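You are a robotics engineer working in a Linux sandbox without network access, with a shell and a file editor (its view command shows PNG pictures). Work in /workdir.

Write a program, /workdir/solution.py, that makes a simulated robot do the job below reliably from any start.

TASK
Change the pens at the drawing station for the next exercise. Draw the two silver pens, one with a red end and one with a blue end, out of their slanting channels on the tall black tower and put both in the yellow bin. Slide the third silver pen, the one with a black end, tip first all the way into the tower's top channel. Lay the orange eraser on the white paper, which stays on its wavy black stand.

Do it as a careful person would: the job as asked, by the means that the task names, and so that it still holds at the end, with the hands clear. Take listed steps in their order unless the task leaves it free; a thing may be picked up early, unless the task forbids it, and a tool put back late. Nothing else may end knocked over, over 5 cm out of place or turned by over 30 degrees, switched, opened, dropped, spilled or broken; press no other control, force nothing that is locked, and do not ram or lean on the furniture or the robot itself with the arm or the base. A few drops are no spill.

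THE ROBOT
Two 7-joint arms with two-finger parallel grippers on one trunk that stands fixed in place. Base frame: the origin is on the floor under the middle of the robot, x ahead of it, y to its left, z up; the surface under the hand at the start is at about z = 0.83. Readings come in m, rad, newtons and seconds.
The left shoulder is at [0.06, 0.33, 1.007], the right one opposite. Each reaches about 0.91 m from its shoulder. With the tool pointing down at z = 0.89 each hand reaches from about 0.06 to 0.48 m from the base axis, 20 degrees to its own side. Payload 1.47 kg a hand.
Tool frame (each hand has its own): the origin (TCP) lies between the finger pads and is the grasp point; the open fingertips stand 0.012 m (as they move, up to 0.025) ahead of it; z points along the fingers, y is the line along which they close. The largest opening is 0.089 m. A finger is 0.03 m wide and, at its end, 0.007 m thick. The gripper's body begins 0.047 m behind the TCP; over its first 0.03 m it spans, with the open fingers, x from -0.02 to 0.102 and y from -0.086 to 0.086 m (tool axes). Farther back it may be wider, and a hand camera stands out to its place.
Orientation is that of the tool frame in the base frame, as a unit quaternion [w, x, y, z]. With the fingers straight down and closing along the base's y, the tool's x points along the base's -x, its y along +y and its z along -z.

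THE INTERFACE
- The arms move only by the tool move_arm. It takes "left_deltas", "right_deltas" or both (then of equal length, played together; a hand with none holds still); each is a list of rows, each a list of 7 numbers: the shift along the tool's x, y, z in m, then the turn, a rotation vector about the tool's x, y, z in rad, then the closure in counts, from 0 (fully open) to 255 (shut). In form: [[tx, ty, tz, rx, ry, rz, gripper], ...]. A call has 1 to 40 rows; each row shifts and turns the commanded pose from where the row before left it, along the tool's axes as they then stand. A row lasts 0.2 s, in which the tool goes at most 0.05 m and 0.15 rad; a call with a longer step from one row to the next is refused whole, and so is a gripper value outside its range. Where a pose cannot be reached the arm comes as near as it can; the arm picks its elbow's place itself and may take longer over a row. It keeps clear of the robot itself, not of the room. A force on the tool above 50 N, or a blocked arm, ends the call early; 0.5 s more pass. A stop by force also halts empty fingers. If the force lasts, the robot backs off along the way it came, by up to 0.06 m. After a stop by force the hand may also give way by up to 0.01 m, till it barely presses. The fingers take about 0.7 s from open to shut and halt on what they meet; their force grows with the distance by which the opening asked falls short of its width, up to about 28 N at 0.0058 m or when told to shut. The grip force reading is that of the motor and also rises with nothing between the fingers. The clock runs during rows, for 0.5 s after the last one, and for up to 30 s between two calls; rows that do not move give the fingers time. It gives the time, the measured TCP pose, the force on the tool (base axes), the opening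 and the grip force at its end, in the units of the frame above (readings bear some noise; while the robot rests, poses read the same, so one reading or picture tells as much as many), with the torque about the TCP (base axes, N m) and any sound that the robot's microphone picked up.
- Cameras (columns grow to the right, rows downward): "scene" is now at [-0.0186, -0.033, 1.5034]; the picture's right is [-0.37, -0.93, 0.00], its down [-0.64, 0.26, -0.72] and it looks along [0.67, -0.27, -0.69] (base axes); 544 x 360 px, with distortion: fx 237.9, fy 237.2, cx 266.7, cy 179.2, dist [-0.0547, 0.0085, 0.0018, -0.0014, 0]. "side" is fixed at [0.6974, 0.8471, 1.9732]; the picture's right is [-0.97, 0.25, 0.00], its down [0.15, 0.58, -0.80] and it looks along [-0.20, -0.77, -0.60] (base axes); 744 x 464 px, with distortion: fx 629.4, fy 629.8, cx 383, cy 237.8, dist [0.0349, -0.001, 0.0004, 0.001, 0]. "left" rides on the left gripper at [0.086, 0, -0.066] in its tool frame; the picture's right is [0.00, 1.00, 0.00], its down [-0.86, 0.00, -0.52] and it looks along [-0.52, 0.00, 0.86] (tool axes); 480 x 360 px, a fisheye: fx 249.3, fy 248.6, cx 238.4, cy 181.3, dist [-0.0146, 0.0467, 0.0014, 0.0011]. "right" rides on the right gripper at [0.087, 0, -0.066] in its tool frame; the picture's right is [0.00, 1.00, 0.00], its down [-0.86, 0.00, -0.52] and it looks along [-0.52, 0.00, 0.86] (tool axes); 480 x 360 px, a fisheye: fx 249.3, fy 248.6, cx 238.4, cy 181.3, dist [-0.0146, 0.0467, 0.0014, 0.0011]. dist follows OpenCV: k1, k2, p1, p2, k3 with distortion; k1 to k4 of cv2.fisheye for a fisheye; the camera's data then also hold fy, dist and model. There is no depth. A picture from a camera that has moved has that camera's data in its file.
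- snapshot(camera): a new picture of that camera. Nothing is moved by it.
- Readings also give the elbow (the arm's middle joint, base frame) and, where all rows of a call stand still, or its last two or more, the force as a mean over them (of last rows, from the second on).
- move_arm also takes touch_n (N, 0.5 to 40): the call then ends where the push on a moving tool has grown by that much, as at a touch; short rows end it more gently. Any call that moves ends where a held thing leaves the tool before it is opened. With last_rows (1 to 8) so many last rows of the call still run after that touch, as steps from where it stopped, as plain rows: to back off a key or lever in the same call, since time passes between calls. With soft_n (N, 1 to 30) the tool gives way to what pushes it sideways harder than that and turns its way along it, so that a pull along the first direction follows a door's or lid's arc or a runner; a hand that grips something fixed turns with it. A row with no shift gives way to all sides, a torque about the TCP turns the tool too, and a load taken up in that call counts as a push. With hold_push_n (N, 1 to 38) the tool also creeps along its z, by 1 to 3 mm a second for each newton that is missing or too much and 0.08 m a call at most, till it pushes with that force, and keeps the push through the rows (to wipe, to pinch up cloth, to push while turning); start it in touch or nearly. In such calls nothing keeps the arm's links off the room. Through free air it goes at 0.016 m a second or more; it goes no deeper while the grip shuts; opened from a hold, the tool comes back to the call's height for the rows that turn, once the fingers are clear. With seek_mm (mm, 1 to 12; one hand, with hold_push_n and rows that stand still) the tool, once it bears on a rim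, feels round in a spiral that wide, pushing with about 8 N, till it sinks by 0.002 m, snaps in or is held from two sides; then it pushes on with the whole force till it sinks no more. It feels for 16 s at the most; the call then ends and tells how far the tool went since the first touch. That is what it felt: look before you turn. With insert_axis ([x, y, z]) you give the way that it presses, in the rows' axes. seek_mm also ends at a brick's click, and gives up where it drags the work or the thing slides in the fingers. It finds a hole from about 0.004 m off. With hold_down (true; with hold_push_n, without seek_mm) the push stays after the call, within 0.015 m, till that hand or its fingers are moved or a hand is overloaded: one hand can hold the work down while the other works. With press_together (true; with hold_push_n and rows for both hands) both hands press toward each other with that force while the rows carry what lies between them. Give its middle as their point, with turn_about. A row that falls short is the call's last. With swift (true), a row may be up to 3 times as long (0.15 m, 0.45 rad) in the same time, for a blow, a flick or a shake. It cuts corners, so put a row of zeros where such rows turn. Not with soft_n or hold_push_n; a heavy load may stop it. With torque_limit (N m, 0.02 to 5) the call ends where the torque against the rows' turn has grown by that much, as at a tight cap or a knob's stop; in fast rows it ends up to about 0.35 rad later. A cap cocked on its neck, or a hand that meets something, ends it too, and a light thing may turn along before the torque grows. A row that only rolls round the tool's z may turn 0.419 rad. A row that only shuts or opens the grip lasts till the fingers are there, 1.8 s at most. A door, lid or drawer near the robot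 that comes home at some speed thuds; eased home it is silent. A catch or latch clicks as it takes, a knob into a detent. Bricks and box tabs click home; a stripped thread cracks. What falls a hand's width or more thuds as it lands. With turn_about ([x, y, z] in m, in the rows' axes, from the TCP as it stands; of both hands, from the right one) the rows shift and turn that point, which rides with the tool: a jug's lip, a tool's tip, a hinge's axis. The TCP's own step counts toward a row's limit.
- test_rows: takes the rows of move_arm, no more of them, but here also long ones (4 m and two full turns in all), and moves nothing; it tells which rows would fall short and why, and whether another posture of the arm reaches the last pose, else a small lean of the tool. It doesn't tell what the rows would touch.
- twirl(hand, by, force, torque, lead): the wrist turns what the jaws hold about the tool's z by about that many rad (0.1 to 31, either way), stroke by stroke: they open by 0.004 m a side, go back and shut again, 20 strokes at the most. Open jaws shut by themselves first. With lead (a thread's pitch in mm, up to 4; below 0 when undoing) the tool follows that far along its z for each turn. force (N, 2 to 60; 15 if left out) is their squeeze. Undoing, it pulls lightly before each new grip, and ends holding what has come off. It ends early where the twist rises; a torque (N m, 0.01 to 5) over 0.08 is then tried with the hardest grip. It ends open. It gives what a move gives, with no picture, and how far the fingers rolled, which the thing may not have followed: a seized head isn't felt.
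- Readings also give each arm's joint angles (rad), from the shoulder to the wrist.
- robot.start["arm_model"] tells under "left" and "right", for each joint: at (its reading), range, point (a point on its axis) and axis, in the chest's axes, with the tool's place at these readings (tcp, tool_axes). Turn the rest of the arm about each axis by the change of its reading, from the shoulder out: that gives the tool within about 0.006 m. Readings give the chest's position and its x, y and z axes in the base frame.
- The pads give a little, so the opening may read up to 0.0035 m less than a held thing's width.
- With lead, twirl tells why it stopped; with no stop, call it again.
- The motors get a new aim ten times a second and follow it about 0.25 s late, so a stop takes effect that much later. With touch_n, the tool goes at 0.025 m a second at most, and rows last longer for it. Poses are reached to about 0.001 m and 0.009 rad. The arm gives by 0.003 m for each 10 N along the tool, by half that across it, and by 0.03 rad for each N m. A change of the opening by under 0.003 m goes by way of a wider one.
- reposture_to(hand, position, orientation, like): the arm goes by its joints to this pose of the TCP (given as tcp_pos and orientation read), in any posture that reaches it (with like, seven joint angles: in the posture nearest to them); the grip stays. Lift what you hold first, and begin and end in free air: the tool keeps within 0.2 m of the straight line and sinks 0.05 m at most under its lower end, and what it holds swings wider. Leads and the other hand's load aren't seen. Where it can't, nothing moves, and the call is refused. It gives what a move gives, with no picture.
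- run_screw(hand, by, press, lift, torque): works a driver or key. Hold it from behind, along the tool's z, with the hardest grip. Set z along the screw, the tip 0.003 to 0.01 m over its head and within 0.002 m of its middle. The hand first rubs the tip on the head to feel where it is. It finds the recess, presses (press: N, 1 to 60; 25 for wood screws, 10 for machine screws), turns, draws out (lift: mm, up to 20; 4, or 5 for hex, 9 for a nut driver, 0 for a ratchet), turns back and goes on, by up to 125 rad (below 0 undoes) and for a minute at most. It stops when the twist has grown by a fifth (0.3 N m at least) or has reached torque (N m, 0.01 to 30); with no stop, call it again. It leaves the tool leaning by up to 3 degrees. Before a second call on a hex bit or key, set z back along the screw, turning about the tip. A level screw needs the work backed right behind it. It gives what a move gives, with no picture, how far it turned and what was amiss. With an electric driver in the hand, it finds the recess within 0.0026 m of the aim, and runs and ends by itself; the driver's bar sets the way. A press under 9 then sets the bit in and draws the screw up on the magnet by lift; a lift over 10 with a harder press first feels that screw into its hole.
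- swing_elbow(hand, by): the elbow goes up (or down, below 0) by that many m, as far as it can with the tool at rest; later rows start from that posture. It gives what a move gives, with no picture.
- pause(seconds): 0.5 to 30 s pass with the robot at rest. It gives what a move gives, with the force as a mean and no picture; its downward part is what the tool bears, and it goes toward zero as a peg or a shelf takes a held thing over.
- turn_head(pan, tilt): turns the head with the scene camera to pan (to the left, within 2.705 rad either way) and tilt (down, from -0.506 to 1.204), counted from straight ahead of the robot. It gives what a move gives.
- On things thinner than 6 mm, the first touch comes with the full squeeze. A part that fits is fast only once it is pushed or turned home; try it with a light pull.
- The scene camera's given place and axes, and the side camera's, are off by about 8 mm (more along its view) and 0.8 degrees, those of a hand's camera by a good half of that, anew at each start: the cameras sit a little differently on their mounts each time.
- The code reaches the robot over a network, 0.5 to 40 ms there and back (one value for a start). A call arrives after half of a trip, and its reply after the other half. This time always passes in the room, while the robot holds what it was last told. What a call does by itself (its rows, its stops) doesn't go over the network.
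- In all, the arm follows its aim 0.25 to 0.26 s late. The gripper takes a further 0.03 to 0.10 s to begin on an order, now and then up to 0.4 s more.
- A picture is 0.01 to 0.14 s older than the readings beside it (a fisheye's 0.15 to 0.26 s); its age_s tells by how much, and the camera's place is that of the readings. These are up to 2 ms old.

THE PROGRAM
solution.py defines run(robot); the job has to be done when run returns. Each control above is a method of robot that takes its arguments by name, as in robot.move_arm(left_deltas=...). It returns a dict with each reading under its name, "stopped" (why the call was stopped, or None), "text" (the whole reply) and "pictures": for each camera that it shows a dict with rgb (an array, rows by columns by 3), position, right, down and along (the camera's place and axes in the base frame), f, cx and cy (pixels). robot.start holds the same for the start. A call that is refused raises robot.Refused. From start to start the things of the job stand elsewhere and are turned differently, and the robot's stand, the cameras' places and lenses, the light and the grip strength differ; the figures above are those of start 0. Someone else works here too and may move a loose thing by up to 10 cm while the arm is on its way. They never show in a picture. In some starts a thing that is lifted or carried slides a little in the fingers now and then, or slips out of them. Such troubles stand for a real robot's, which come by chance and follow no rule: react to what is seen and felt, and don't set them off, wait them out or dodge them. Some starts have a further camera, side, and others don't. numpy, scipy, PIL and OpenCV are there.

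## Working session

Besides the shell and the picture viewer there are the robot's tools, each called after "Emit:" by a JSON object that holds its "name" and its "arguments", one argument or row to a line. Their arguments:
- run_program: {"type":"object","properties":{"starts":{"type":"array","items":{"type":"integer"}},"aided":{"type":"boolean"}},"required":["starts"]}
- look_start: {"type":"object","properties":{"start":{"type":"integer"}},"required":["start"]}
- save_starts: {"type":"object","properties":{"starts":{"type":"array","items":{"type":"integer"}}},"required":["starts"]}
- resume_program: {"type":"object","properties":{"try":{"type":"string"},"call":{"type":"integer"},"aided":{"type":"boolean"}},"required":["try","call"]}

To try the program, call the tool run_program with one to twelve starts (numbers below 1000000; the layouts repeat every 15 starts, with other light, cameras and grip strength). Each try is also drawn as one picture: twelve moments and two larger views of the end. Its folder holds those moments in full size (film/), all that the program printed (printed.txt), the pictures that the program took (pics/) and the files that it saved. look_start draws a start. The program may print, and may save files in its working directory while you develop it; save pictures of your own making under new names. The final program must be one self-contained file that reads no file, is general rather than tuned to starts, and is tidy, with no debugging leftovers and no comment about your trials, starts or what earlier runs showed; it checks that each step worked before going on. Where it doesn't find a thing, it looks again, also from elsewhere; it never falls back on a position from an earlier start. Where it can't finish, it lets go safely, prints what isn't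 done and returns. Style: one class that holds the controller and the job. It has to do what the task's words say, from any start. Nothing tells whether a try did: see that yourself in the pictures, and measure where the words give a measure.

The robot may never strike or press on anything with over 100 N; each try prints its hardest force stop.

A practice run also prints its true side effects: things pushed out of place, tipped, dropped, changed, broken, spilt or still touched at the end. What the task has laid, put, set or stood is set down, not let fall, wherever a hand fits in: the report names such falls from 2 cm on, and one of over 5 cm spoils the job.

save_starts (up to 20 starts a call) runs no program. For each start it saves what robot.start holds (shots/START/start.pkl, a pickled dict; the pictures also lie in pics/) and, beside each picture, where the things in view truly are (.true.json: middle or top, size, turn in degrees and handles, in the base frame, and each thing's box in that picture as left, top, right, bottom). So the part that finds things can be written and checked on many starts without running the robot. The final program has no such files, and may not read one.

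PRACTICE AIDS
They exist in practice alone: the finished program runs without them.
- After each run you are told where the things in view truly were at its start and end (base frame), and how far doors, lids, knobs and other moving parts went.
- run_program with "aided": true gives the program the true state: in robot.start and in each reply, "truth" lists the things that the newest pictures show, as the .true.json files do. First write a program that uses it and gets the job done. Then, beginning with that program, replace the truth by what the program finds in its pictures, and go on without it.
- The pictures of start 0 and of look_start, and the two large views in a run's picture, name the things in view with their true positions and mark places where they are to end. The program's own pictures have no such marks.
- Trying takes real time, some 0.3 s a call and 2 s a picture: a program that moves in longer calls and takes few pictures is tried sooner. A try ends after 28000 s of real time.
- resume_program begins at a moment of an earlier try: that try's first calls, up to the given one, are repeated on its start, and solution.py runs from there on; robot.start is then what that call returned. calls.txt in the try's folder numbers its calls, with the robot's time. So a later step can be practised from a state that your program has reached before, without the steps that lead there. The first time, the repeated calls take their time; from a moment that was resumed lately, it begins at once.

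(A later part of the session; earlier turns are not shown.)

```bash
cd /workdir; ls; ls dev runs; cat dev/base.py dev/c.py dev/cam.py dev/mont.py; cat dev/e6.py
```

```text
__pycache__
dev
pics
runs
shots
solution.py
start0
dev:
base.py
c.py
cam.py
e1.py
e2.py
e3.py
e4.py
e5.py
e6.py
kin.py
mont.py
t1.py
t2.py
t3.py

runs:
002_start0
003_start0
004_start0
005_start0
006_start1
006_start2
006_start5
006_start9
007_start2
008_start0
008_start10
008_start11
008_start13
008_start14
008_start2
008_start3
008_start5
008_start8
008_start9
import numpy as np, pickle, cv2
from scipy.spatial.transform import Rotation as Rot
np.set_printoptions(precision=4,suppress=True,linewidth=160)
def frame(z,x):
    z=np.array(z,float);z/=np.linalg.norm(z);x=np.array(x,float);x=x-z*(x@z);x/=np.linalg.norm(x)
    return np.c_[x,np.cross(z,x),z]
def quat(R):
    q=Rot.from_matrix(R).as_quat();return [float(q[3]),float(q[0]),float(q[1]),float(q[2])]
def tilt(th,yaw=0,up=1):
    t=np.radians(th);y=np.radians(yaw)
    return Rot.from_euler('z',y).as_matrix()@frame([np.cos(t),0,-np.sin(t)],[up*np.sin(t),0,up*np.cos(t)])
class B:
    def __init__(s,robot):
        s.r=robot;s.last=robot.start;s.grip={'left':0,'right':0};s.n=0
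    def pose(s,h='right'):
        q=s.last[h+'_orientation'];return np.array(s.last[h+'_tcp_pos']),Rot.from_quat([q[1],q[2],q[3],q[0]]).as_matrix()
    def go(s,p,R=None,h='right',step=0.04,g=None,**kw):
        p0,R0=s.pose(h);R=R0 if R is None else R;p=np.array(p,float)
        if g is not None: s.grip[h]=g
        rv=Rot.from_matrix(R0.T@R).as_rotvec()
        n=int(max(1,np.ceil(np.linalg.norm(p-p0)/step),np.ceil(np.linalg.norm(rv)/0.14)))
        rows=[];Rk=R0
        for k in range(n):
            rows.append([*(Rk.T@(p-p0)/n),*(rv/n),s.grip[h]]);Rk=Rk@Rot.from_rotvec(rv/n).as_matrix()
        rows=[[float(v) for v in r] for r in rows]
        for k in range(0,n,40):
            s.last=s.r.move_arm(**{h+'_deltas':rows[k:k+40]},**kw)
            if s.last['stopped']: break
        p1,R1=s.pose(h)
        print('go',p,'err',p1-p,round(Rot.from_matrix(R1.T@R).magnitude(),4),s.last['stopped'],'F',s.last[h+'_wrist_force'],'w',s.last[h+'_gripper_width'],'q',s.last[h+'_joint angles'])
        return s.last
    def hand(s,g,h='right'):
        s.grip[h]=g;s.last=s.r.move_arm(**{h+'_deltas':[[0,0,0,0,0,0,g]]});print('grip',g,s.last[h+'_gripper_width'],s.last[h+'_finger_force'],s.last[h+'_wrist_force'],s.last['stopped'])
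    def rep(s,p,R,like=None,h='right'):
        kw={'like':like} if like else {}
        s.last=s.r.reposture_to(hand=h,position=[float(v) for v in p],orientation=quat(R),**kw)
        print('rep',s.pose(h)[0]-p,s.last[h+'_joint angles'],s.last['stopped'])
    def snap(s,cam,name):
        r=s.r.snapshot(camera=cam);p=r['pictures'][cam]
        pickle.dump({'pic':p,'read':s.last,'truth':r.get('truth')},open(f'{name}.pkl','wb'));return p
    def thing(s,name):
        for t in s.r.start['truth']:
            if t['name'].startswith(name): return t
    def wait(s,h='right',t=0.5):
        s.last=s.r.pause(seconds=t);return s.last
    def pic(s,cam,name):
        s.wait();return s.snap(cam,name)
def side(slope,phi=90):
    s=np.radians(slope);d=np.array([np.cos(s),0,-np.sin(s)]);dn=np.array([-np.sin(s),0,-np.cos(s)])
    f=np.radians(phi);return frame(dn*np.cos(f)+np.array([0,-1,0])*np.sin(f),d),d
def down(yaw,lean=0):
    y=np.radians(yaw);a=np.array([np.cos(y),np.sin(y),0]);l=np.radians(lean)
    return frame(-a*np.sin(l)+[0,0,-np.cos(l)],a)
def cnt(w): return float(np.clip(255*(1-w/0.089),0,255))
def twist(R):
    q=Rot.from_matrix(R@down(0).T).as_quat();return (2*np.arctan2(q[2],q[3])+np.pi)%(2*np.pi)-np.pi
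def Rz(a): return Rot.from_euler('z',a).as_matrix()
def near(a,ref): return ref+(a-ref+np.pi)%(2*np.pi)-np.pi
def head(p): return np.arctan2(p[1]+0.33,p[0]-0.06)
class C(B):
    held=None
    def thing(s,name):
        for t in s.last['truth']:
            if t['name'].startswith(name): s.seen[name]=t
        return s.seen.get(name)
    def go(s,p,R=None,step=0.04,g=None,tag='',**kw):
        h='right';p0,R0=s.pose();R=R0 if R is None else R;p=np.array(p,float)
        if g is not None: s.grip[h]=g
        a0=near(twist(R0),head(p0)-s.last['right_joint angles'][6]);a1=near(twist(R),head(p))
        if abs(near(a1-a0,0))<0.3: a1=near(a1,a0)
        S0=Rz(-a0)@R0;rv=Rot.from_matrix(S0.T@Rz(-a1)@R).as_rotvec()
        n=int(max(1,np.ceil(np.linalg.norm(p-p0)/step),np.ceil((np.linalg.norm(rv)+abs(a1-a0))/0.145)))
        rows=[];Rk=R0
        for k in range(1,n+1):
            Rn=Rz(a0+(a1-a0)*k/n)@S0@Rot.from_rotvec(rv*k/n).as_matrix()
            rows.append([float(v) for v in [*(Rk.T@(p-p0)/n),*Rot.from_matrix(Rk.T@Rn).as_rotvec(),s.grip[h]]]);Rk=Rn
        for k in range(0,n,40):
            s.last=s.r.move_arm(right_deltas=rows[k:k+40],**kw)
            if s.last['stopped']: break
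        p1,R1=s.pose();s.log(f'go {tag} {p.round(3)} err {((p1-p)*1000).round(1)} {Rot.from_matrix(R1.T@R).magnitude():.3f}')
        return s.last
    def log(s,m):
        r=s.last;p,R=s.pose();x=''
        for n in ('red','blue','black','eraser','parts','white','top'): s.thing(n)
        if s.held:
            t=[t for t in r['truth'] if t['name'].startswith(s.held)]
            if t: t=t[0];x=f"IN {((np.array(t['centre'])-p)@R*1000).round(1)} tilt {t['tilt']} yaw {t['yaw']} c {t['centre']}"
        print(f"{r['t']:.1f}",m,'q',np.round(r['right_joint angles'],1),'F',r['right_wrist_force'],'w',r['right_gripper_width'],'elb',np.round(r['right_elbow'],2),x,(r['stopped'] or '')[:70],r.get('sound',''),file=open('log.txt','a'))
    def hand(s,g):
        s.grip['right']=g;s.last=s.r.move_arm(right_deltas=[[0,0,0,0,0,0,g]]);s.log(f'grip {g:.0f}')
    def pic(s,cam,name):
        s.wait();r=s.r.snapshot(camera=cam);p=r['pictures'][cam];s.last['truth']=r['truth'];s.log('pic '+name)
        pickle.dump({'pic':p,'read':s.last,'truth':r.get('truth')},open(f'{name}.pkl','wb'));return p
import numpy as np, pickle, cv2
from scipy.spatial.transform import Rotation as Rot
from scipy.optimize import least_squares
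np.set_printoptions(precision=4,suppress=True,linewidth=160)
def axes(p,c=None):
    R=np.c_[p['right'],p['down'],p['along']];u,_,v=np.linalg.svd(R);R=u@v;t=np.array(p['position'],float)
    if c is not None: t=t+R@c[:3];R=R@Rot.from_rotvec(c[3:6]).as_matrix()
    return R,t
def proj(p,X,c=None):
    R,t=axes(p,c);Y=(np.atleast_2d(X)-t)@R
    K=np.array([[p['f'],0,p['cx']],[0,p['fy'],p['cy']],[0,0,1]])
    if p['model']=='fisheye':
        r=np.hypot(Y[:,0],Y[:,1])+1e-12;th=np.arctan2(r,Y[:,2]);k=p['dist']
        d=th*(1+k[0]*th**2+k[1]*th**4+k[2]*th**6+k[3]*th**8)
        return np.c_[p['f']*d*Y[:,0]/r+p['cx'],p['fy']*d*Y[:,1]/r+p['cy']]
    return cv2.projectPoints(Y,np.zeros(3),np.zeros(3),K,np.array(p['dist'],float))[0][:,0]
def ray(p,uv,c=None):
    R,t=axes(p,c);K=np.array([[p['f'],0,p['cx']],[0,p['fy'],p['cy']],[0,0,1]]);uv=np.array(uv,float).reshape(-1,1,2)
    n=(cv2.fisheye.undistortPoints(uv,K,np.array(p['dist'],float)) if p['model']=='fisheye' else cv2.undistortPoints(uv,K,np.array(p['dist'],float)))[:,0]
    d=np.c_[n,np.ones(len(n))]@R.T
    return t,d/np.linalg.norm(d,axis=1,keepdims=True)
def load(f): return pickle.load(open(f,'rb'))['pic']
def ortho(p,o,ex,ey,w,h,res,c=None):
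    u,v=np.meshgrid(np.arange(w)*res,np.arange(h)*res)
    X=np.array(o)+u.reshape(-1,1)*np.array(ex)+v.reshape(-1,1)*np.array(ey)
    m=proj(p,X,c).reshape(h,w,2).astype(np.float32)
    return cv2.remap(p['rgb'],m[...,0],m[...,1],cv2.INTER_CUBIC)
import sys,pickle,numpy as np,cv2
# usage: mont.py out scale gamma cols files...
out,sc,gam,cols=sys.argv[1],float(sys.argv[2]),float(sys.argv[3]),int(sys.argv[4])
ims=[]
for f in sys.argv[5:]:
    crop=None
    if ':' in f: f,c=f.split(':');crop=[int(v) for v in c.split(',')]
    im=pickle.load(open(f,'rb'))['pic']['rgb'] if f.endswith('pkl') else cv2.imread(f)[...,::-1]
    if crop: im=im[crop[1]:crop[3],crop[0]:crop[2]]
    im=(255*(im/255.)**gam).astype(np.uint8)
    im=cv2.resize(im,None,fx=sc,fy=sc,interpolation=cv2.INTER_CUBIC)
    im=np.ascontiguousarray(im);cv2.putText(im,f.split('/')[-1][:-4],(3,12),0,0.45,(255,255,0),1);ims.append(im)
h=max(i.shape[0] for i in ims);w=max(i.shape[1] for i in ims)
M=np.zeros((h*((len(ims)+cols-1)//cols),w*cols,3),np.uint8)
for k,i in enumerate(ims): M[k//cols*h:k//cols*h+i.shape[0],k%cols*w:k%cols*w+i.shape[1]]=i
cv2.imwrite(out,M[...,::-1])
def run(robot):
    b=C(robot);b.seen={};b.log('start')
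    def up():
        b.last=robot.swing_elbow(hand='right',by=0.3);b.log('elbow')
    b.go([0.33,-0.3,1.25],down(0))
    b.go([0.38,-0.30,1.25],tilt(35,-25));up();b.pic('right','t0')
    R,d=side(21);end=np.array(b.thing('red')['centre'])-d*0.0825
    b.go(end+[-0.10,0.025,-0.02],tilt(35,-15));b.pic('right','t1')
    b.go(end+[-0.05,0.10,-0.04],tilt(25,-50));up();b.pic('right','t2')
    b.go(end+[0.0,0.17,-0.04],tilt(20,-70));up();b.pic('right','t3')
    b.go(end+[0.0,0.14,-0.04],R);up();b.pic('right','t4')
    b.go(end+[-0.02,0.06,0.0],R);b.pic('right','t5')
    b.go([0.40,-0.25,1.2],tilt(50,10));up();b.pic('right','p0')
    b.go([0.42,-0.10,1.18],tilt(50,10));up();b.pic('right','p1')
    b.go([0.36,-0.18,1.12],tilt(75));up();b.pic('right','v0')
    b.go([0.38,-0.45,1.15],tilt(75));up();b.pic('right','v1')
    bn=b.thing('parts');c=np.array(bn['centre']);yaw=np.degrees(head(c))+(bn['yaw']+90-np.degrees(head(c))+90)%180-90
    Rb=down(yaw,8);P=c-down(yaw)[:,0]*0.0
    P[0]=min(P[0],end[0]-0.14)
    b.go([P[0],P[1],1.10],Rb);up();b.pic('right','b0')
    t=b.thing('black');c=np.array(t['centre'])
    b.go([c[0],c[1],1.08],down(90),g=cnt(0.05));up()
    b.go([c[0],c[1]-0.02,0.98],down(90));b.pic('right','k1')
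    b.go([c[0],c[1],1.08],down(90))
    t=b.thing('eraser');c=np.array(t['centre'])
    b.go([min(c[0],end[0]-0.2),c[1],1.06],tilt(80));up();b.pic('right','e0')
```

```bash
cd /workdir; for s in 0 2 3 5 8 9 10 11 13 14; do echo == $s; ls runs/008_start$s | tr '\n' ' '; echo; cut -c1-200 runs/008_start$s/log.txt | head -40; done | head -120
```

```text
== 0
b0.pkl calls.txt e0.pkl film film.png k1.pkl log.txt p0.pkl p1.pkl pics printed.txt solution.py t0.pkl t1.pkl t2.pkl t3.pkl t4.pkl t5.pkl v0.pkl v1.pkl 
0.0 start q [ 1.  -0.4 -0.2  1.2 -0.1  2.4 -2.4] F [-0.7, 0.7, 0.1] w 0.0888 elb [ 0.03 -0.4   1.29]   
5.0 go  [ 0.33 -0.3   1.25] err [-0.2 -0.1  1.3] 0.003 q [ 0.  -0.5  0.   1.6  0.   2.   0.1] F [0.8, 0.5, -1.5] w 0.0888 elb [-0.03 -0.33  1.29]   
7.5 go  [ 0.38 -0.3   1.25] err [-0.6 -0.8 -0.4] 0.005 q [-0.2 -1.1  0.3  2.4 -0.2  1.   0.6] F [-0.2, -0.3, -0.9] w 0.0888 elb [-0.17 -0.27  1.18]   
8.7 elbow q [ 0.3 -1.   0.1  2.4 -0.6  1.1  0.9] F [-0.2, 0.3, 0.6] w 0.0888 elb [-0.15 -0.39  1.21]   
9.7 pic t0 q [ 0.3 -1.   0.1  2.4 -0.6  1.1  0.9] F [-0.6, 0.4, -0.8] w 0.0888 elb [-0.15 -0.39  1.21]   
10.8 go  [ 0.448 -0.34   1.197] err [-1.3 -0.1 -1.4] 0.003 q [ 0.3 -0.9 -0.2  2.5 -0.7  0.7  0.8] F [-0.2, 0.4, -0.1] w 0.0888 elb [-0.13 -0.4   1.22]   
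11.8 pic t1 q [ 0.3 -0.9 -0.2  2.5 -0.7  0.7  0.8] F [-0.9, -0.3, 0.4] w 0.0888 elb [-0.13 -0.4   1.22]   
13.6 go  [ 0.498 -0.265  1.177] err [1.8 0.3 1.2] 0.007 q [-0.  -0.4  0.5  2.2 -1.   1.2  1.7] F [0.0, 0.1, 0.5] w 0.0888 elb [-0.02 -0.3   1.29]   
14.6 elbow q [ 0.2 -0.4  0.3  2.2 -1.1  1.3  1.7] F [-0.6, -0.8, 0.7] w 0.0888 elb [ 0.   -0.33  1.3 ]   
15.6 pic t2 q [ 0.2 -0.4  0.3  2.2 -1.1  1.3  1.7] F [0.5, -0.8, -0.1] w 0.0888 elb [ 0.   -0.33  1.3 ]   
16.9 go  [ 0.548 -0.195  1.177] err [ 0.  -0.   0.1] 0.004 q [ 0.3  0.3  0.5  1.5 -1.2  2.   1.9] F [0.0, 0.1, -0.6] w 0.0888 elb [ 0.17 -0.27  1.28]   
17.7 elbow q [ 0.3  0.3  0.5  1.5 -1.2  2.   1.9] F [-0.2, -0.7, 0.3] w 0.0888 elb [ 0.17 -0.27  1.28]   
18.7 pic t3 q [ 0.3  0.3  0.5  1.5 -1.2  2.   1.9] F [-0.1, -0.1, 0.0] w 0.0888 elb [ 0.17 -0.27  1.28]   
24.6 go  [ 0.548 -0.225  1.177] err [-0.4  0.7  0.3] 0.001 q [ 0.5  0.6  0.4  1.3 -1.5  2.4  0. ] F [0.3, -0.3, -0.1] w 0.0888 elb [ 0.23 -0.22  1.23]   
25.4 elbow q [ 0.5  0.6  0.4  1.3 -1.5  2.4  0. ] F [0.0, 0.4, -0.6] w 0.0888 elb [ 0.23 -0.23  1.23]   
26.5 pic t4 q [ 0.5  0.6  0.4  1.3 -1.5  2.4  0. ] F [0.5, 0.2, 0.1] w 0.0888 elb [ 0.23 -0.23  1.23]   
27.6 go  [ 0.528 -0.305  1.217] err [-0.1  2.5  0.9] 0.008 q [ 0.3  0.3  0.3  1.6 -1.4  2.2  0. ] F [-0.4, -0.5, -0.7] w 0.0888 elb [ 0.18 -0.27  1.27]   
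28.6 pic t5 q [ 0.3  0.3  0.3  1.6 -1.4  2.2  0. ] F [-0.4, -0.2, 0.0] w 0.0888 elb [ 0.18 -0.27  1.27]   
32.1 go  [ 0.4  -0.25  1.2 ] err [-0.2 -2.9 -2.8] 0.006 q [ 0.3 -0.9 -0.   2.4 -0.1  1.   0.2] F [0.0, 0.5, 0.3] w 0.0888 elb [-0.13 -0.4   1.23]   
32.9 elbow q [ 0.3 -0.9 -0.   2.4 -0.1  1.   0.2] F [0.3, 0.3, 0.0] w 0.0888 elb [-0.13 -0.4   1.23]   
33.9 pic p0 q [ 0.3 -0.9 -0.   2.4 -0.1  1.   0.2] F [0.3, 0.1, 0.2] w 0.0888 elb [-0.13 -0.4   1.23]   
35.2 go  [ 0.42 -0.1   1.18] err [ 0.1 -2.   1.9] 0.005 q [ 0.3 -0.6  0.3  2.3 -0.1  0.9  0.5] F [0.0, -0.2, 0.7] w 0.0888 elb [-0.07 -0.36  1.27]   
36.3 elbow q [ 0.6 -0.6  0.1  2.3 -0.4  0.9  0.6] F [-0.6, -0.5, -0.6] w 0.0888 elb [-0.05 -0.4   1.28]   
37.3 pic p1 q [ 0.6 -0.6  0.1  2.3 -0.4  0.9  0.6] F [0.2, 0.6, -0.4] w 0.0888 elb [-0.05 -0.4   1.28]   
38.8 go  [ 0.36 -0.18  1.12] err [ 0.7  0.7 -1.2] 0.006 q [ 0.6 -0.7 -0.   2.3 -0.2  1.3  0.6] F [-0.1, 0.4, -0.2] w 0.0888 elb [-0.06 -0.41  1.27]   
39.6 elbow q [ 0.6 -0.7 -0.   2.3 -0.2  1.3  0.6] F [-0.9, -1.3, 0.0] w 0.0888 elb [-0.05 -0.41  1.27]   
40.6 pic v0 q [ 0.6 -0.7 -0.   2.3 -0.2  1.3  0.6] F [-0.6, 0.2, 0.0] w 0.0888 elb [-0.05 -0.41  1.27]   
43.3 go  [ 0.38 -0.45  1.15] err [0.3 1.8 1.5] 0.003 q [ 0.5 -0.8 -0.5  2.1 -0.4  1.5  0. ] F [-0.7, 0.2, -0.2] w 0.0888 elb [-0.09 -0.44  1.24]   
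44.5 elbow q [-0.  -0.7 -0.3  2.1 -0.1  1.4 -0.2] F [0.2, -0.2, 0.2] w 0.0888 elb [-0.08 -0.34  1.27]   
45.5 pic v1 q [ 0.  -0.7 -0.3  2.1 -0.1  1.4 -0.2] F [0.1, -1.3, -0.7] w 0.0888 elb [-0.08 -0.35  1.27]   
47.6 go  [ 0.296 -0.487  1.1  ] err [-1.6  1.5  2.3] 0.003 q [-0.1 -0.6 -0.3  2.1 -0.2  1.7 -0.3] F [0.6, -0.1, -0.3] w 0.0888 elb [-0.06 -0.34  1.28]   
48.7 elbow q [-0.4 -0.5 -0.1  2.1 -0.1  1.7 -0.4] F [0.4, 0.3, -0.4] w 0.0888 elb [-0.04 -0.29  1.28]   
49.7 pic b0 q [-0.4 -0.5 -0.1  2.1 -0.1  1.7 -0.4] F [0.6, 1.0, -0.3] w 0.0888 elb [-0.04 -0.29  1.28]   
53.5 go  [ 0.35  -0.112  1.08 ] err [ 1.4  0.1 -3.1] 0.003 q [ 0.2 -0.4  0.3  2.1  0.1  1.4 -1.1] F [0.3, -1.3, 0.5] w 0.0499 elb [-0.02 -0.33  1.3 ]   
54.3 elbow q [ 0.2 -0.4  0.3  2.1  0.1  1.4 -1.1] F [-0.5, 0.0, -0.2] w 0.0499 elb [-0.02 -0.33  1.3 ]   
55.4 go  [ 0.35  -0.132  0.98 ] err [-0.4  0.4  0. ] 0.004 q [ 0.2 -0.4  0.3  2.4  0.2  1.2 -1.1] F [0.2, -0.7, 0.6] w 0.0499 elb [-0.02 -0.33  1.29]   
56.5 pic k1 q [ 0.2 -0.4  0.3  2.4  0.2  1.2 -1.1] F [0.4, 0.6, -0.6] w 0.0499 elb [-0.02 -0.33  1.29]   
57.7 go  [ 0.35  -0.112  1.08 ] err [ 1.1 -0.9  0.2] 0.007 q [ 0.2 -0.4  0.3  2.1  0.1  1.4 -1.1] F [0.3, -0.8, -0.1] w 0.0499 elb [-0.02 -0.33  1.29]   
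60.9 go  [0.279 0.008 1.06 ] err [ 0.  -0.1  1.7] 0.009 q [-0.1 -0.6  0.9  2.1  0.4  1.3  0.7] F [0.4, 1.1, 0.3] w 0.0499 elb [-0.08 -0.28  1.27]   
62.5 elbow q [ 0.9 -0.3  0.2  2.1 -0.1  1.3  1.1] F [-0.4, -0.8, 0.4] w 0.0499 elb [ 0.02 -0.36  1.3 ]   
== 2
b0.pkl calls.txt e0.pkl film film.png k1.pkl log.txt p0.pkl p1.pkl pics printed.txt solution.py t0.pkl t1.pkl t2.pkl t3.pkl t4.pkl t5.pkl v0.pkl v1.pkl 
0.0 start q [ 1.  -0.4 -0.2  1.2 -0.1  2.4 -2.4] F [0.0, 0.4, 0.1] w 0.0888 elb [ 0.02 -0.4   1.3 ]   
5.0 go  [ 0.33 -0.3   1.25] err [0.7 0.2 1.1] 0.002 q [ 0.  -0.5  0.1  1.6  0.   2.   0.1] F [-0.2, -0.3, 0.3] w 0.0888 elb [-0.03 -0.33  1.29]   
7.5 go  [ 0.38 -0.3   1.25] err [-0.4 -0.1  0.6] 0.004 q [-0.2 -1.1  0.3  2.4 -0.2  1.   0.6] F [0.0, 0.3, 0.3] w 0.0888 elb [-0.17 -0.27  1.19]   
8.7 elbow q [ 0.3 -1.   0.1  2.4 -0.6  1.1  0.9] F [0.6, 0.3, -0.1] w 0.0888 elb [-0.15 -0.39  1.21]   
9.7 pic t0 q [ 0.3 -1.   0.1  2.4 -0.6  1.1  0.9] F [-0.4, -0.4, 0.2] w 0.0888 elb [-0.15 -0.38  1.21]   
11.7 go  [ 0.548 -0.49   1.197] err [-1.1 -1.9 -0.6] 0.007 q [ 0.4 -0.6 -0.6  2.3 -0.7  0.5  0.4] F [-0.3, 0.0, 1.4] w 0.0888 elb [-0.04 -0.41  1.27]   
12.7 pic t1 q [ 0.4 -0.6 -0.6  2.3 -0.7  0.5  0.4] F [0.1, 0.9, -0.3] w 0.0888 elb [-0.04 -0.41  1.27]   
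14.4 go  [ 0.598 -0.415  1.177] err [0.  0.3 2.4] 0.010 q [ 0.1 -0.2  0.   2.1 -1.2  0.9  1.6] F [-0.5, 0.2, 0.0] w 0.0888 elb [ 0.05 -0.33  1.3 ]   
15.2 elbow q [ 0.1 -0.2  0.   2.1 -1.2  0.9  1.6] F [0.4, 0.7, 0.5] w 0.0888 elb [ 0.05 -0.33  1.3 ]   
16.2 pic t2 q [ 0.1 -0.2  0.   2.1 -1.2  0.9  1.6] F [0.2, -0.5, -0.1] w 0.0888 elb [ 0.05 -0.33  1.3 ]   
18.1 go  [ 0.648 -0.345  1.177] err [ 1.7  1.4 -1.2] 0.005 q [ 0.2  0.3  0.2  1.5 -1.3  1.6  1.8] F [0.9, -0.1, -0.3] w 0.0888 elb [ 0.18 -0.3   1.28]   
19.0 elbow q [ 0.2  0.3  0.2  1.5 -1.3  1.6  1.8] F [-0.8, 0.1, 0.4] w 0.0888 elb [ 0.18 -0.3   1.28]   
20.0 pic t3 q [ 0.2  0.3  0.2  1.5 -1.3  1.6  1.8] F [-0.5, 0.3, -0.4] w 0.0888 elb [ 0.18 -0.3   1.28]   
26.7 go  [ 0.648 -0.375  1.177] err [-0.4 -0.2  1.1] 0.007 q [ 0.3  0.6  0.   1.3 -1.5  1.9 -0.1] F [0.3, -0.4, 0.1] w 0.0888 elb [ 0.25 -0.26  1.23]   
27.5 elbow q [ 0.3  0.6  0.   1.3 -1.5  1.9 -0.1] F [0.9, 0.8, -0.4] w 0.0888 elb [ 0.25 -0.26  1.23]   
28.5 pic t4 q [ 0.3  0.6  0.   1.3 -1.5  1.9 -0.1] F [0.3, 0.5, -0.3] w 0.0888 elb [ 0.25 -0.26  1.23]   
29.7 go  [ 0.628 -0.455  1.217] err [ 0.9 -0.1 -0.4] 0.007 q [ 0.2  0.4 -0.   1.5 -1.5  1.8 -0.1] F [-0.1, 0.0, -0.4] w 0.0888 elb [ 0.21 -0.29  1.26]   
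30.7 pic t5 q [ 0.2  0.4 -0.   1.5 -1.5  1.8 -0.1] F [0.3, 0.0, 0.4] w 0.0888 elb [ 0.21 -0.29  1.26]   
34.4 go  [ 0.4  -0.25  1.2 ] err [-0.1 -0.3 -0.6] 0.007 q [ 0.4 -0.9 -0.1  2.4 -0.2  1.   0.2] F [-0.3, 0.2, 0.2] w 0.0888 elb [-0.12 -0.41  1.23]   
35.2 elbow q [ 0.4 -0.9 -0.1  2.4 -0.2  1.   0.2] F [0.3, -0.9, 0.0] w 0.0888 elb [-0.12 -0.41  1.23]   
36.2 pic p0 q [ 0.4 -0.9 -0.1  2.4 -0.2  1.   0.2] F [0.0, 0.1, -0.3] w 0.0888 elb [-0.12 -0.41  1.23]   
37.5 go  [ 0.42 -0.1   1.18] err [-1.8  1.9 -0.1] 0.004 q [ 0.4 -0.6  0.2  2.3 -0.2  0.9  0.5] F [-0.1, -0.1, 0.6] w 0.0888 elb [-0.07 -0.37  1.27]   
38.4 elbow q [ 0.4 -0.6  0.2  2.3 -0.2  0.9  0.5] F [0.2, 0.0, 0.4] w 0.0888 elb [-0.07 -0.37  1.27]   
39.4 pic p1 q [ 0.4 -0.6  0.2  2.3 -0.2  0.9  0.5] F [-0.1, -0.2, -0.1] w 0.0888 elb [-0.07 -0.37  1.27]   
40.9 go  [ 0.36 -0.18  1.12] err [-0.5 -1.2  3.4] 0.003 q [ 0.4 -0.7  0.1  2.2 -0.   1.3  0.5] F [0.3, -0.1, 0.4] w 0.0888 elb [-0.07 -0.38  1.27]   
41.7 elbow q [ 0.4 -0.7  0.1  2.2 -0.   1.3  0.5] F [-0.7, 1.1, -0.2] w 0.0888 elb [-0.07 -0.37  1.27]   
42.7 pic v0 q [ 0.4 -0.7  0.1  2.2 -0.   1.3  0.5] F [0.5, 0.5, -0.2] w 0.0888 elb [-0.07 -0.37  1.27]   
44.7 go  [ 0.38 -0.45  1.15] err [ 1.4  1.  -0.7] 0.004 q [ 0.3 -0.7 -0.4  2.1 -0.2  1.4 -0.1] F [-0.1, -0.5, -0.5] w 0.0888 elb [-0.08 -0.39  1.26]   
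45.9 elbow q [-0.2 -0.6 -0.1  2.1  0.   1.4 -0.3] F [-0.6, 0.3, 0.1] w 0.0888 elb [-0.07 -0.31  1.27]   
46.9 pic v1 q [-0.2 -0.6 -0.1  2.1  0.   1.4 -0.3] F [-0.5, -0.1, -0.1] w 0.0888 elb [-0.07 -0.31  1.27]   
48.9 go  [ 0.495 -0.486  1.1  ] err [-1.5 -2.2 -0.1] 0.008 q [-0.1  0.  -0.2  1.6 -0.1  1.6 -0.9] F [0.9, -1.0, 1.4] w 0.0888 elb [ 0.12 -0.35  1.3 ]   
49.7 elbow q [-0.1  0.  -0.2  1.6 -0.1  1.6 -0.9] F [0.0, 0.0, 0.3] w 0.0888 elb [ 0.12 -0.35  1.3 ]   
50.7 pic b0 q [-0.1  0.  -0.2  1.6 -0.1  1.6 -0.9] F [-0.9, -0.3, -0.9] w 0.0888 elb [ 0.12 -0.35  1.3 ]   
52.8 go  [ 0.45  -0.262  1.08 ] err [ 2.1  0.1 -1.7] 0.005 q [ 0.2 -0.3  0.   2.   0.   1.4 -1.4] F [-0.4, 0.1, 0.4] w 0.0501 elb [ 0.03 -0.34  1.3 ]   
53.7 elbow q [ 0.2 -0.3  0.   2.   0.   1.4 -1.4] F [-0.4, 0.5, 0.5] w 0.0501 elb [ 0.03 -0.34  1.3 ]   
54.9 go  [ 0.45  -0.282  0.98 ] err [-0.9 -1.   0.2] 0.003 q [ 0.1 -0.3 -0.   2.3 -0.   1.1 -1.4] F [0.8, 0.7, -0.1] w 0.0501 elb [ 0.03 -0.34  1.3 ]   
56.0 pic k1 q [ 0.1 -0.3 -0.   2.3 -0.   1.1 -1.4] F [-0.3, 0.1, -0.6] w 0.0501 elb [ 0.03 -0.33  1.3 ]   
57.1 go  [ 0.45  -0.262  1.08 ] err [-0.3  2.3  1.4] 0.004 q [ 0.2 -0.3  0.   2.   0.   1.4 -1.4] F [-0.1, -0.5, 0.3] w 0.0501 elb [ 0.03 -0.34  1.3 ]   
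60.4 go  [ 0.448 -0.156  1.06 ] err [-0.1 -1.1 -1.5] 0.006 q [ 0.  -0.3  0.4  2.1  0.1  1.2  0.4] F [0.0, -0.2, 0.0] w 0.0501 elb [ 0.01 -0.32  1.3 ]   
61.2 elbow q [ 0.  -0.3  0.4  2.1  0.1  1.2  0.4] F [0.9, -0.6, 0.0] w 0.0501 elb [ 0.01 -0.32  1.3 ]   
== 3
b0.pkl calls.txt e0.pkl film film.png k1.pkl log.txt p0.pkl p1.pkl pics printed.txt solution.py t0.pkl t1.pkl t2.pkl t3.pkl t4.pkl t5.pkl v0.pkl v1.pkl 
0.0 start q [ 1.  -0.5 -0.2  1.2 -0.1  2.4 -2.4] F [-0.8, -0.2, -0.2] w 0.0887 elb [ 0.01 -0.42  1.29]   
5.0 go  [ 0.33 -0.3   1.25] err [ 0.3 -0.1  1.2] 0.004 q [-0.  -0.5  0.1  1.6  0.   2.   0.1] F [-0.7, -0.5, 0.1] w 0.0887 elb [-0.03 -0.32  1.29]   
7.5 go  [ 0.38 -0.3   1.25] err [-1.1 -0.4 -1.3] 0.003 q [-0.2 -1.1  0.3  2.4 -0.1  0.9  0.5] F [-0.3, -0.5, -0.1] w 0.0887 elb [-0.17 -0.26  1.19]   
8.7 elbow q [ 0.2 -1.   0.2  2.4 -0.5  1.1  0.8] F [0.7, 0.5, -0.2] w 0.0887 elb [-0.16 -0.36  1.21]   
9.8 pic t0 q [ 0.2 -1.   0.2  2.4 -0.5  1.1  0.8] F [0.2, 0.1, 0.5] w 0.0887 elb [-0.16 -0.36  1.21]   
12.3 go  [ 0.548 -0.44   1.197] err [0.  0.1 1.3] 0.007 q [ 0.2 -0.5 -0.4  2.3 -0.6  0.4  0.5] F [-0.5, -0.5, -0.3] w 0.0887 elb [-0.04 -0.38  1.28]   
13.3 pic t1 q [ 0.2 -0.5 -0.4  2.3 -0.6  0.4  0.5] F [0.4, 0.1, 0.4] w 0.0887 elb [-0.04 -0.38  1.28]   
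15.9 go  [ 0.598 -0.365  1.177] err [ 0.1 -1.5 -1.6] 0.004 q [-0.1 -0.2  0.3  2.  -1.2  1.   1.6] F [0.6, -0.3, 0.2] w 0.0887 elb [ 0.05 -0.31  1.3 ]   
16.7 elbow q [-0.1 -0.2  0.3  2.  -1.2  1.   1.6] F [0.2, 0.7, -0.2] w 0.0887 elb [ 0.05 -0.31  1.3 ]   
17.7 pic t2 q [-0.1 -0.2  0.3  2.  -1.2  1.   1.6] F [-0.4, -0.1, -0.6] w 0.0887 elb [ 0.05 -0.31  1.3 ]   
19.2 go  [ 0.648 -0.295  1.177] err [0.3 1.4 0.4] 0.003 q [ 0.1  0.4  0.5  1.4 -1.4  1.7  1.8] F [-0.3, -0.4, -0.5] w 0.0887 elb [ 0.2  -0.29  1.26]   
20.1 elbow q [ 0.1  0.4  0.5  1.4 -1.4  1.7  1.8] F [-0.3, 0.4, 0.0] w 0.0887 elb [ 0.21 -0.29  1.26]   
21.1 pic t3 q [ 0.1  0.4  0.5  1.4 -1.4  1.7  1.8] F [0.0, -1.2, -0.1] w 0.0887 elb [ 0.21 -0.29  1.26]   
27.8 go  [ 0.648 -0.325  1.177] err [-1.5 -0.5 -0.6] 0.006 q [ 0.3  0.7  0.2  1.2 -1.6  2.1 -0.1] F [-0.1, 0.1, -0.3] w 0.0887 elb [ 0.27 -0.25  1.21]   
28.7 elbow q [ 0.3  0.7  0.2  1.2 -1.6  2.1 -0.1] F [-0.1, 0.2, 0.6] w 0.0887 elb [ 0.27 -0.25  1.21]   
29.7 pic t4 q [ 0.3  0.7  0.2  1.2 -1.6  2.1 -0.1] F [-0.7, 0.4, -0.8] w 0.0887 elb [ 0.27 -0.25  1.21]   
30.9 go  [ 0.628 -0.405  1.217] err [ 1.9 -2.   0.4] 0.003 q [ 0.2  0.5  0.2  1.4 -1.6  1.9 -0.1] F [1.4, -0.3, 0.3] w 0.0887 elb [ 0.23 -0.29  1.25]   
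31.9 pic t5 q [ 0.2  0.5  0.2  1.4 -1.6  1.9 -0.1] F [0.0, -0.5, 0.7] w 0.0887 elb [ 0.23 -0.28  1.25]   
35.6 go  [ 0.4  -0.25  1.2 ] err [-0.1 -0.2  0.6] 0.008 q [ 0.3 -0.9  0.   2.4 -0.1  1.   0.1] F [-0.1, -0.5, -0.2] w 0.0887 elb [-0.13 -0.38  1.23]   
36.5 elbow q [ 0.3 -0.9  0.   2.4 -0.1  1.   0.1] F [-0.2, -1.4, -0.2] w 0.0887 elb [-0.13 -0.38  1.23]   
37.5 pic p0 q [ 0.3 -0.9  0.   2.4 -0.1  1.   0.1] F [-0.6, 0.1, 0.2] w 0.0887 elb [-0.13 -0.38  1.23]   
38.9 go  [ 0.42 -0.1   1.18] err [-3.   4.7  0.7] 0.010 q [ 0.2 -0.7  0.4  2.2 -0.1  0.9  0.4] F [-0.1, 0.1, 0.0] w 0.0887 elb [-0.08 -0.34  1.27]   
39.8 elbow q [ 0.4 -0.6  0.2  2.2 -0.2  0.9  0.5] F [0.0, -0.5, 0.1] w 0.0887 elb [-0.06 -0.37  1.27]   
40.9 pic p1 q [ 0.4 -0.6  0.2  2.2 -0.2  0.9  0.5] F [0.1, -0.9, -0.1] w 0.0887 elb [-0.06 -0.37  1.27]   
42.4 go  [ 0.36 -0.18  1.12] err [ 2.4 -2.2 -2.6] 0.005 q [ 0.4 -0.7  0.1  2.3 -0.1  1.3  0.5] F [0.3, 0.4, 0.3] w 0.0887 elb [-0.07 -0.38  1.27]   
43.3 elbow q [ 0.4 -0.7  0.1  2.3 -0.1  1.3  0.5] F [0.1, -0.7, 0.0] w 0.0887 elb [-0.07 -0.38  1.27]   
44.3 pic v0 q [ 0.4 -0.7  0.1  2.3 -0.1  1.3  0.5] F [0.0, -0.1, 0.3] w 0.0887 elb [-0.07 -0.38  1.27]   
46.3 go  [ 0.38 -0.45  1.15] err [ 0.7 -1.  -0.1] 0.006 q [ 0.3 -0.7 -0.4  2.1 -0.2  1.4 -0.1] F [0.2, 0.5, -0.5] w 0.0887 elb [-0.08 -0.39  1.26]   
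47.5 elbow q [-0.2 -0.6 -0.2  2.1 -0.   1.4 -0.3] F [0.4, -0.5, 0.1] w 0.0887 elb [-0.07 -0.32  1.27]   
48.5 pic v1 q [-0.2 -0.6 -0.2  2.1 -0.   1.4 -0.3] F [0.1, 0.1, 0.4] w 0.0887 elb [-0.07 -0.32  1.27]   
51.5 go  [ 0.508 -0.462  1.1  ] err [0.1 1.7 1. ] 0.004 q [ 0.1 -0.  -0.3  1.7 -0.1  1.5 -1.5] F [-0.7, 0.2, -0.2] w 0.0887 elb [ 0.1  -0.34  1.3 ]   
52.3 elbow q [ 0.1 -0.  -0.3  1.7 -0.1  1.5 -1.5] F [-0.9, -0.8, 0.3] w 0.0887 elb [ 0.1  -0.34  1.3 ]   
53.4 pic b0 q [ 0.1 -0.  -0.3  1.7 -0.1  1.5 -1.5] F [0.7, 0.1, 0.1] w 0.0887 elb [ 0.1  -0.34  1.3 ]   
55.3 go  [ 0.45  -0.212  1.08 ] err [ 2.2  0.5 -0.3] 0.009 q [ 0.3 -0.2 -0.   2.  -0.   1.4 -1.3] F [0.6, 0.4, 0.2] w 0.05 elb [ 0.04 -0.33  1.31]   
```

```bash
cd /workdir; for s in 0 2 3 5 8 9 10 11 13 14; do echo == $s; grep ' go ' runs/008_start$s/log.txt | awk '{ if ($0 ~ /err/) print }' | python3 -c "
import sys,re
for l in sys.stdin:
    m=re.search(r'err \[(.*?)\] ([0-9.]+)',l);e=[abs(float(v)) for v in m.group(1).split()]
    if max(e)>5 or float(m.group(2))>0.02: print(l[:170].rstrip())
"; done; python3 dev/mont.py /tmp/m.png 1 0.8 4 runs/008_start0/{t0,t1,t2,t3,t4,t5,p0,p1,v0,v1,b0,k1}.pkl
```

```text
== 0
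== 2
== 3
== 5
== 8
== 9
22.4 go  [ 0.648 -0.225  1.177] err [-0.7 21.5 -0.7] 1.359 q [ 0.6  0.9  0.   0.3 -1.   2.1  0.8] F [-0.3, 0.1, -0.9] w 0.0889 elb [ 0.28 -0.19  1.14]
25.2 go  [ 0.628 -0.305  1.217] err [ 17.5  98.7 -41.7] 1.327 q [ 0.6  0.9  0.   0.4 -1.   2.1  0.8] F [-0.8, -0.2, 0.4] w 0.0889 elb [ 0.28 -0.2   1.15]
== 10
== 11
== 13
== 14
```

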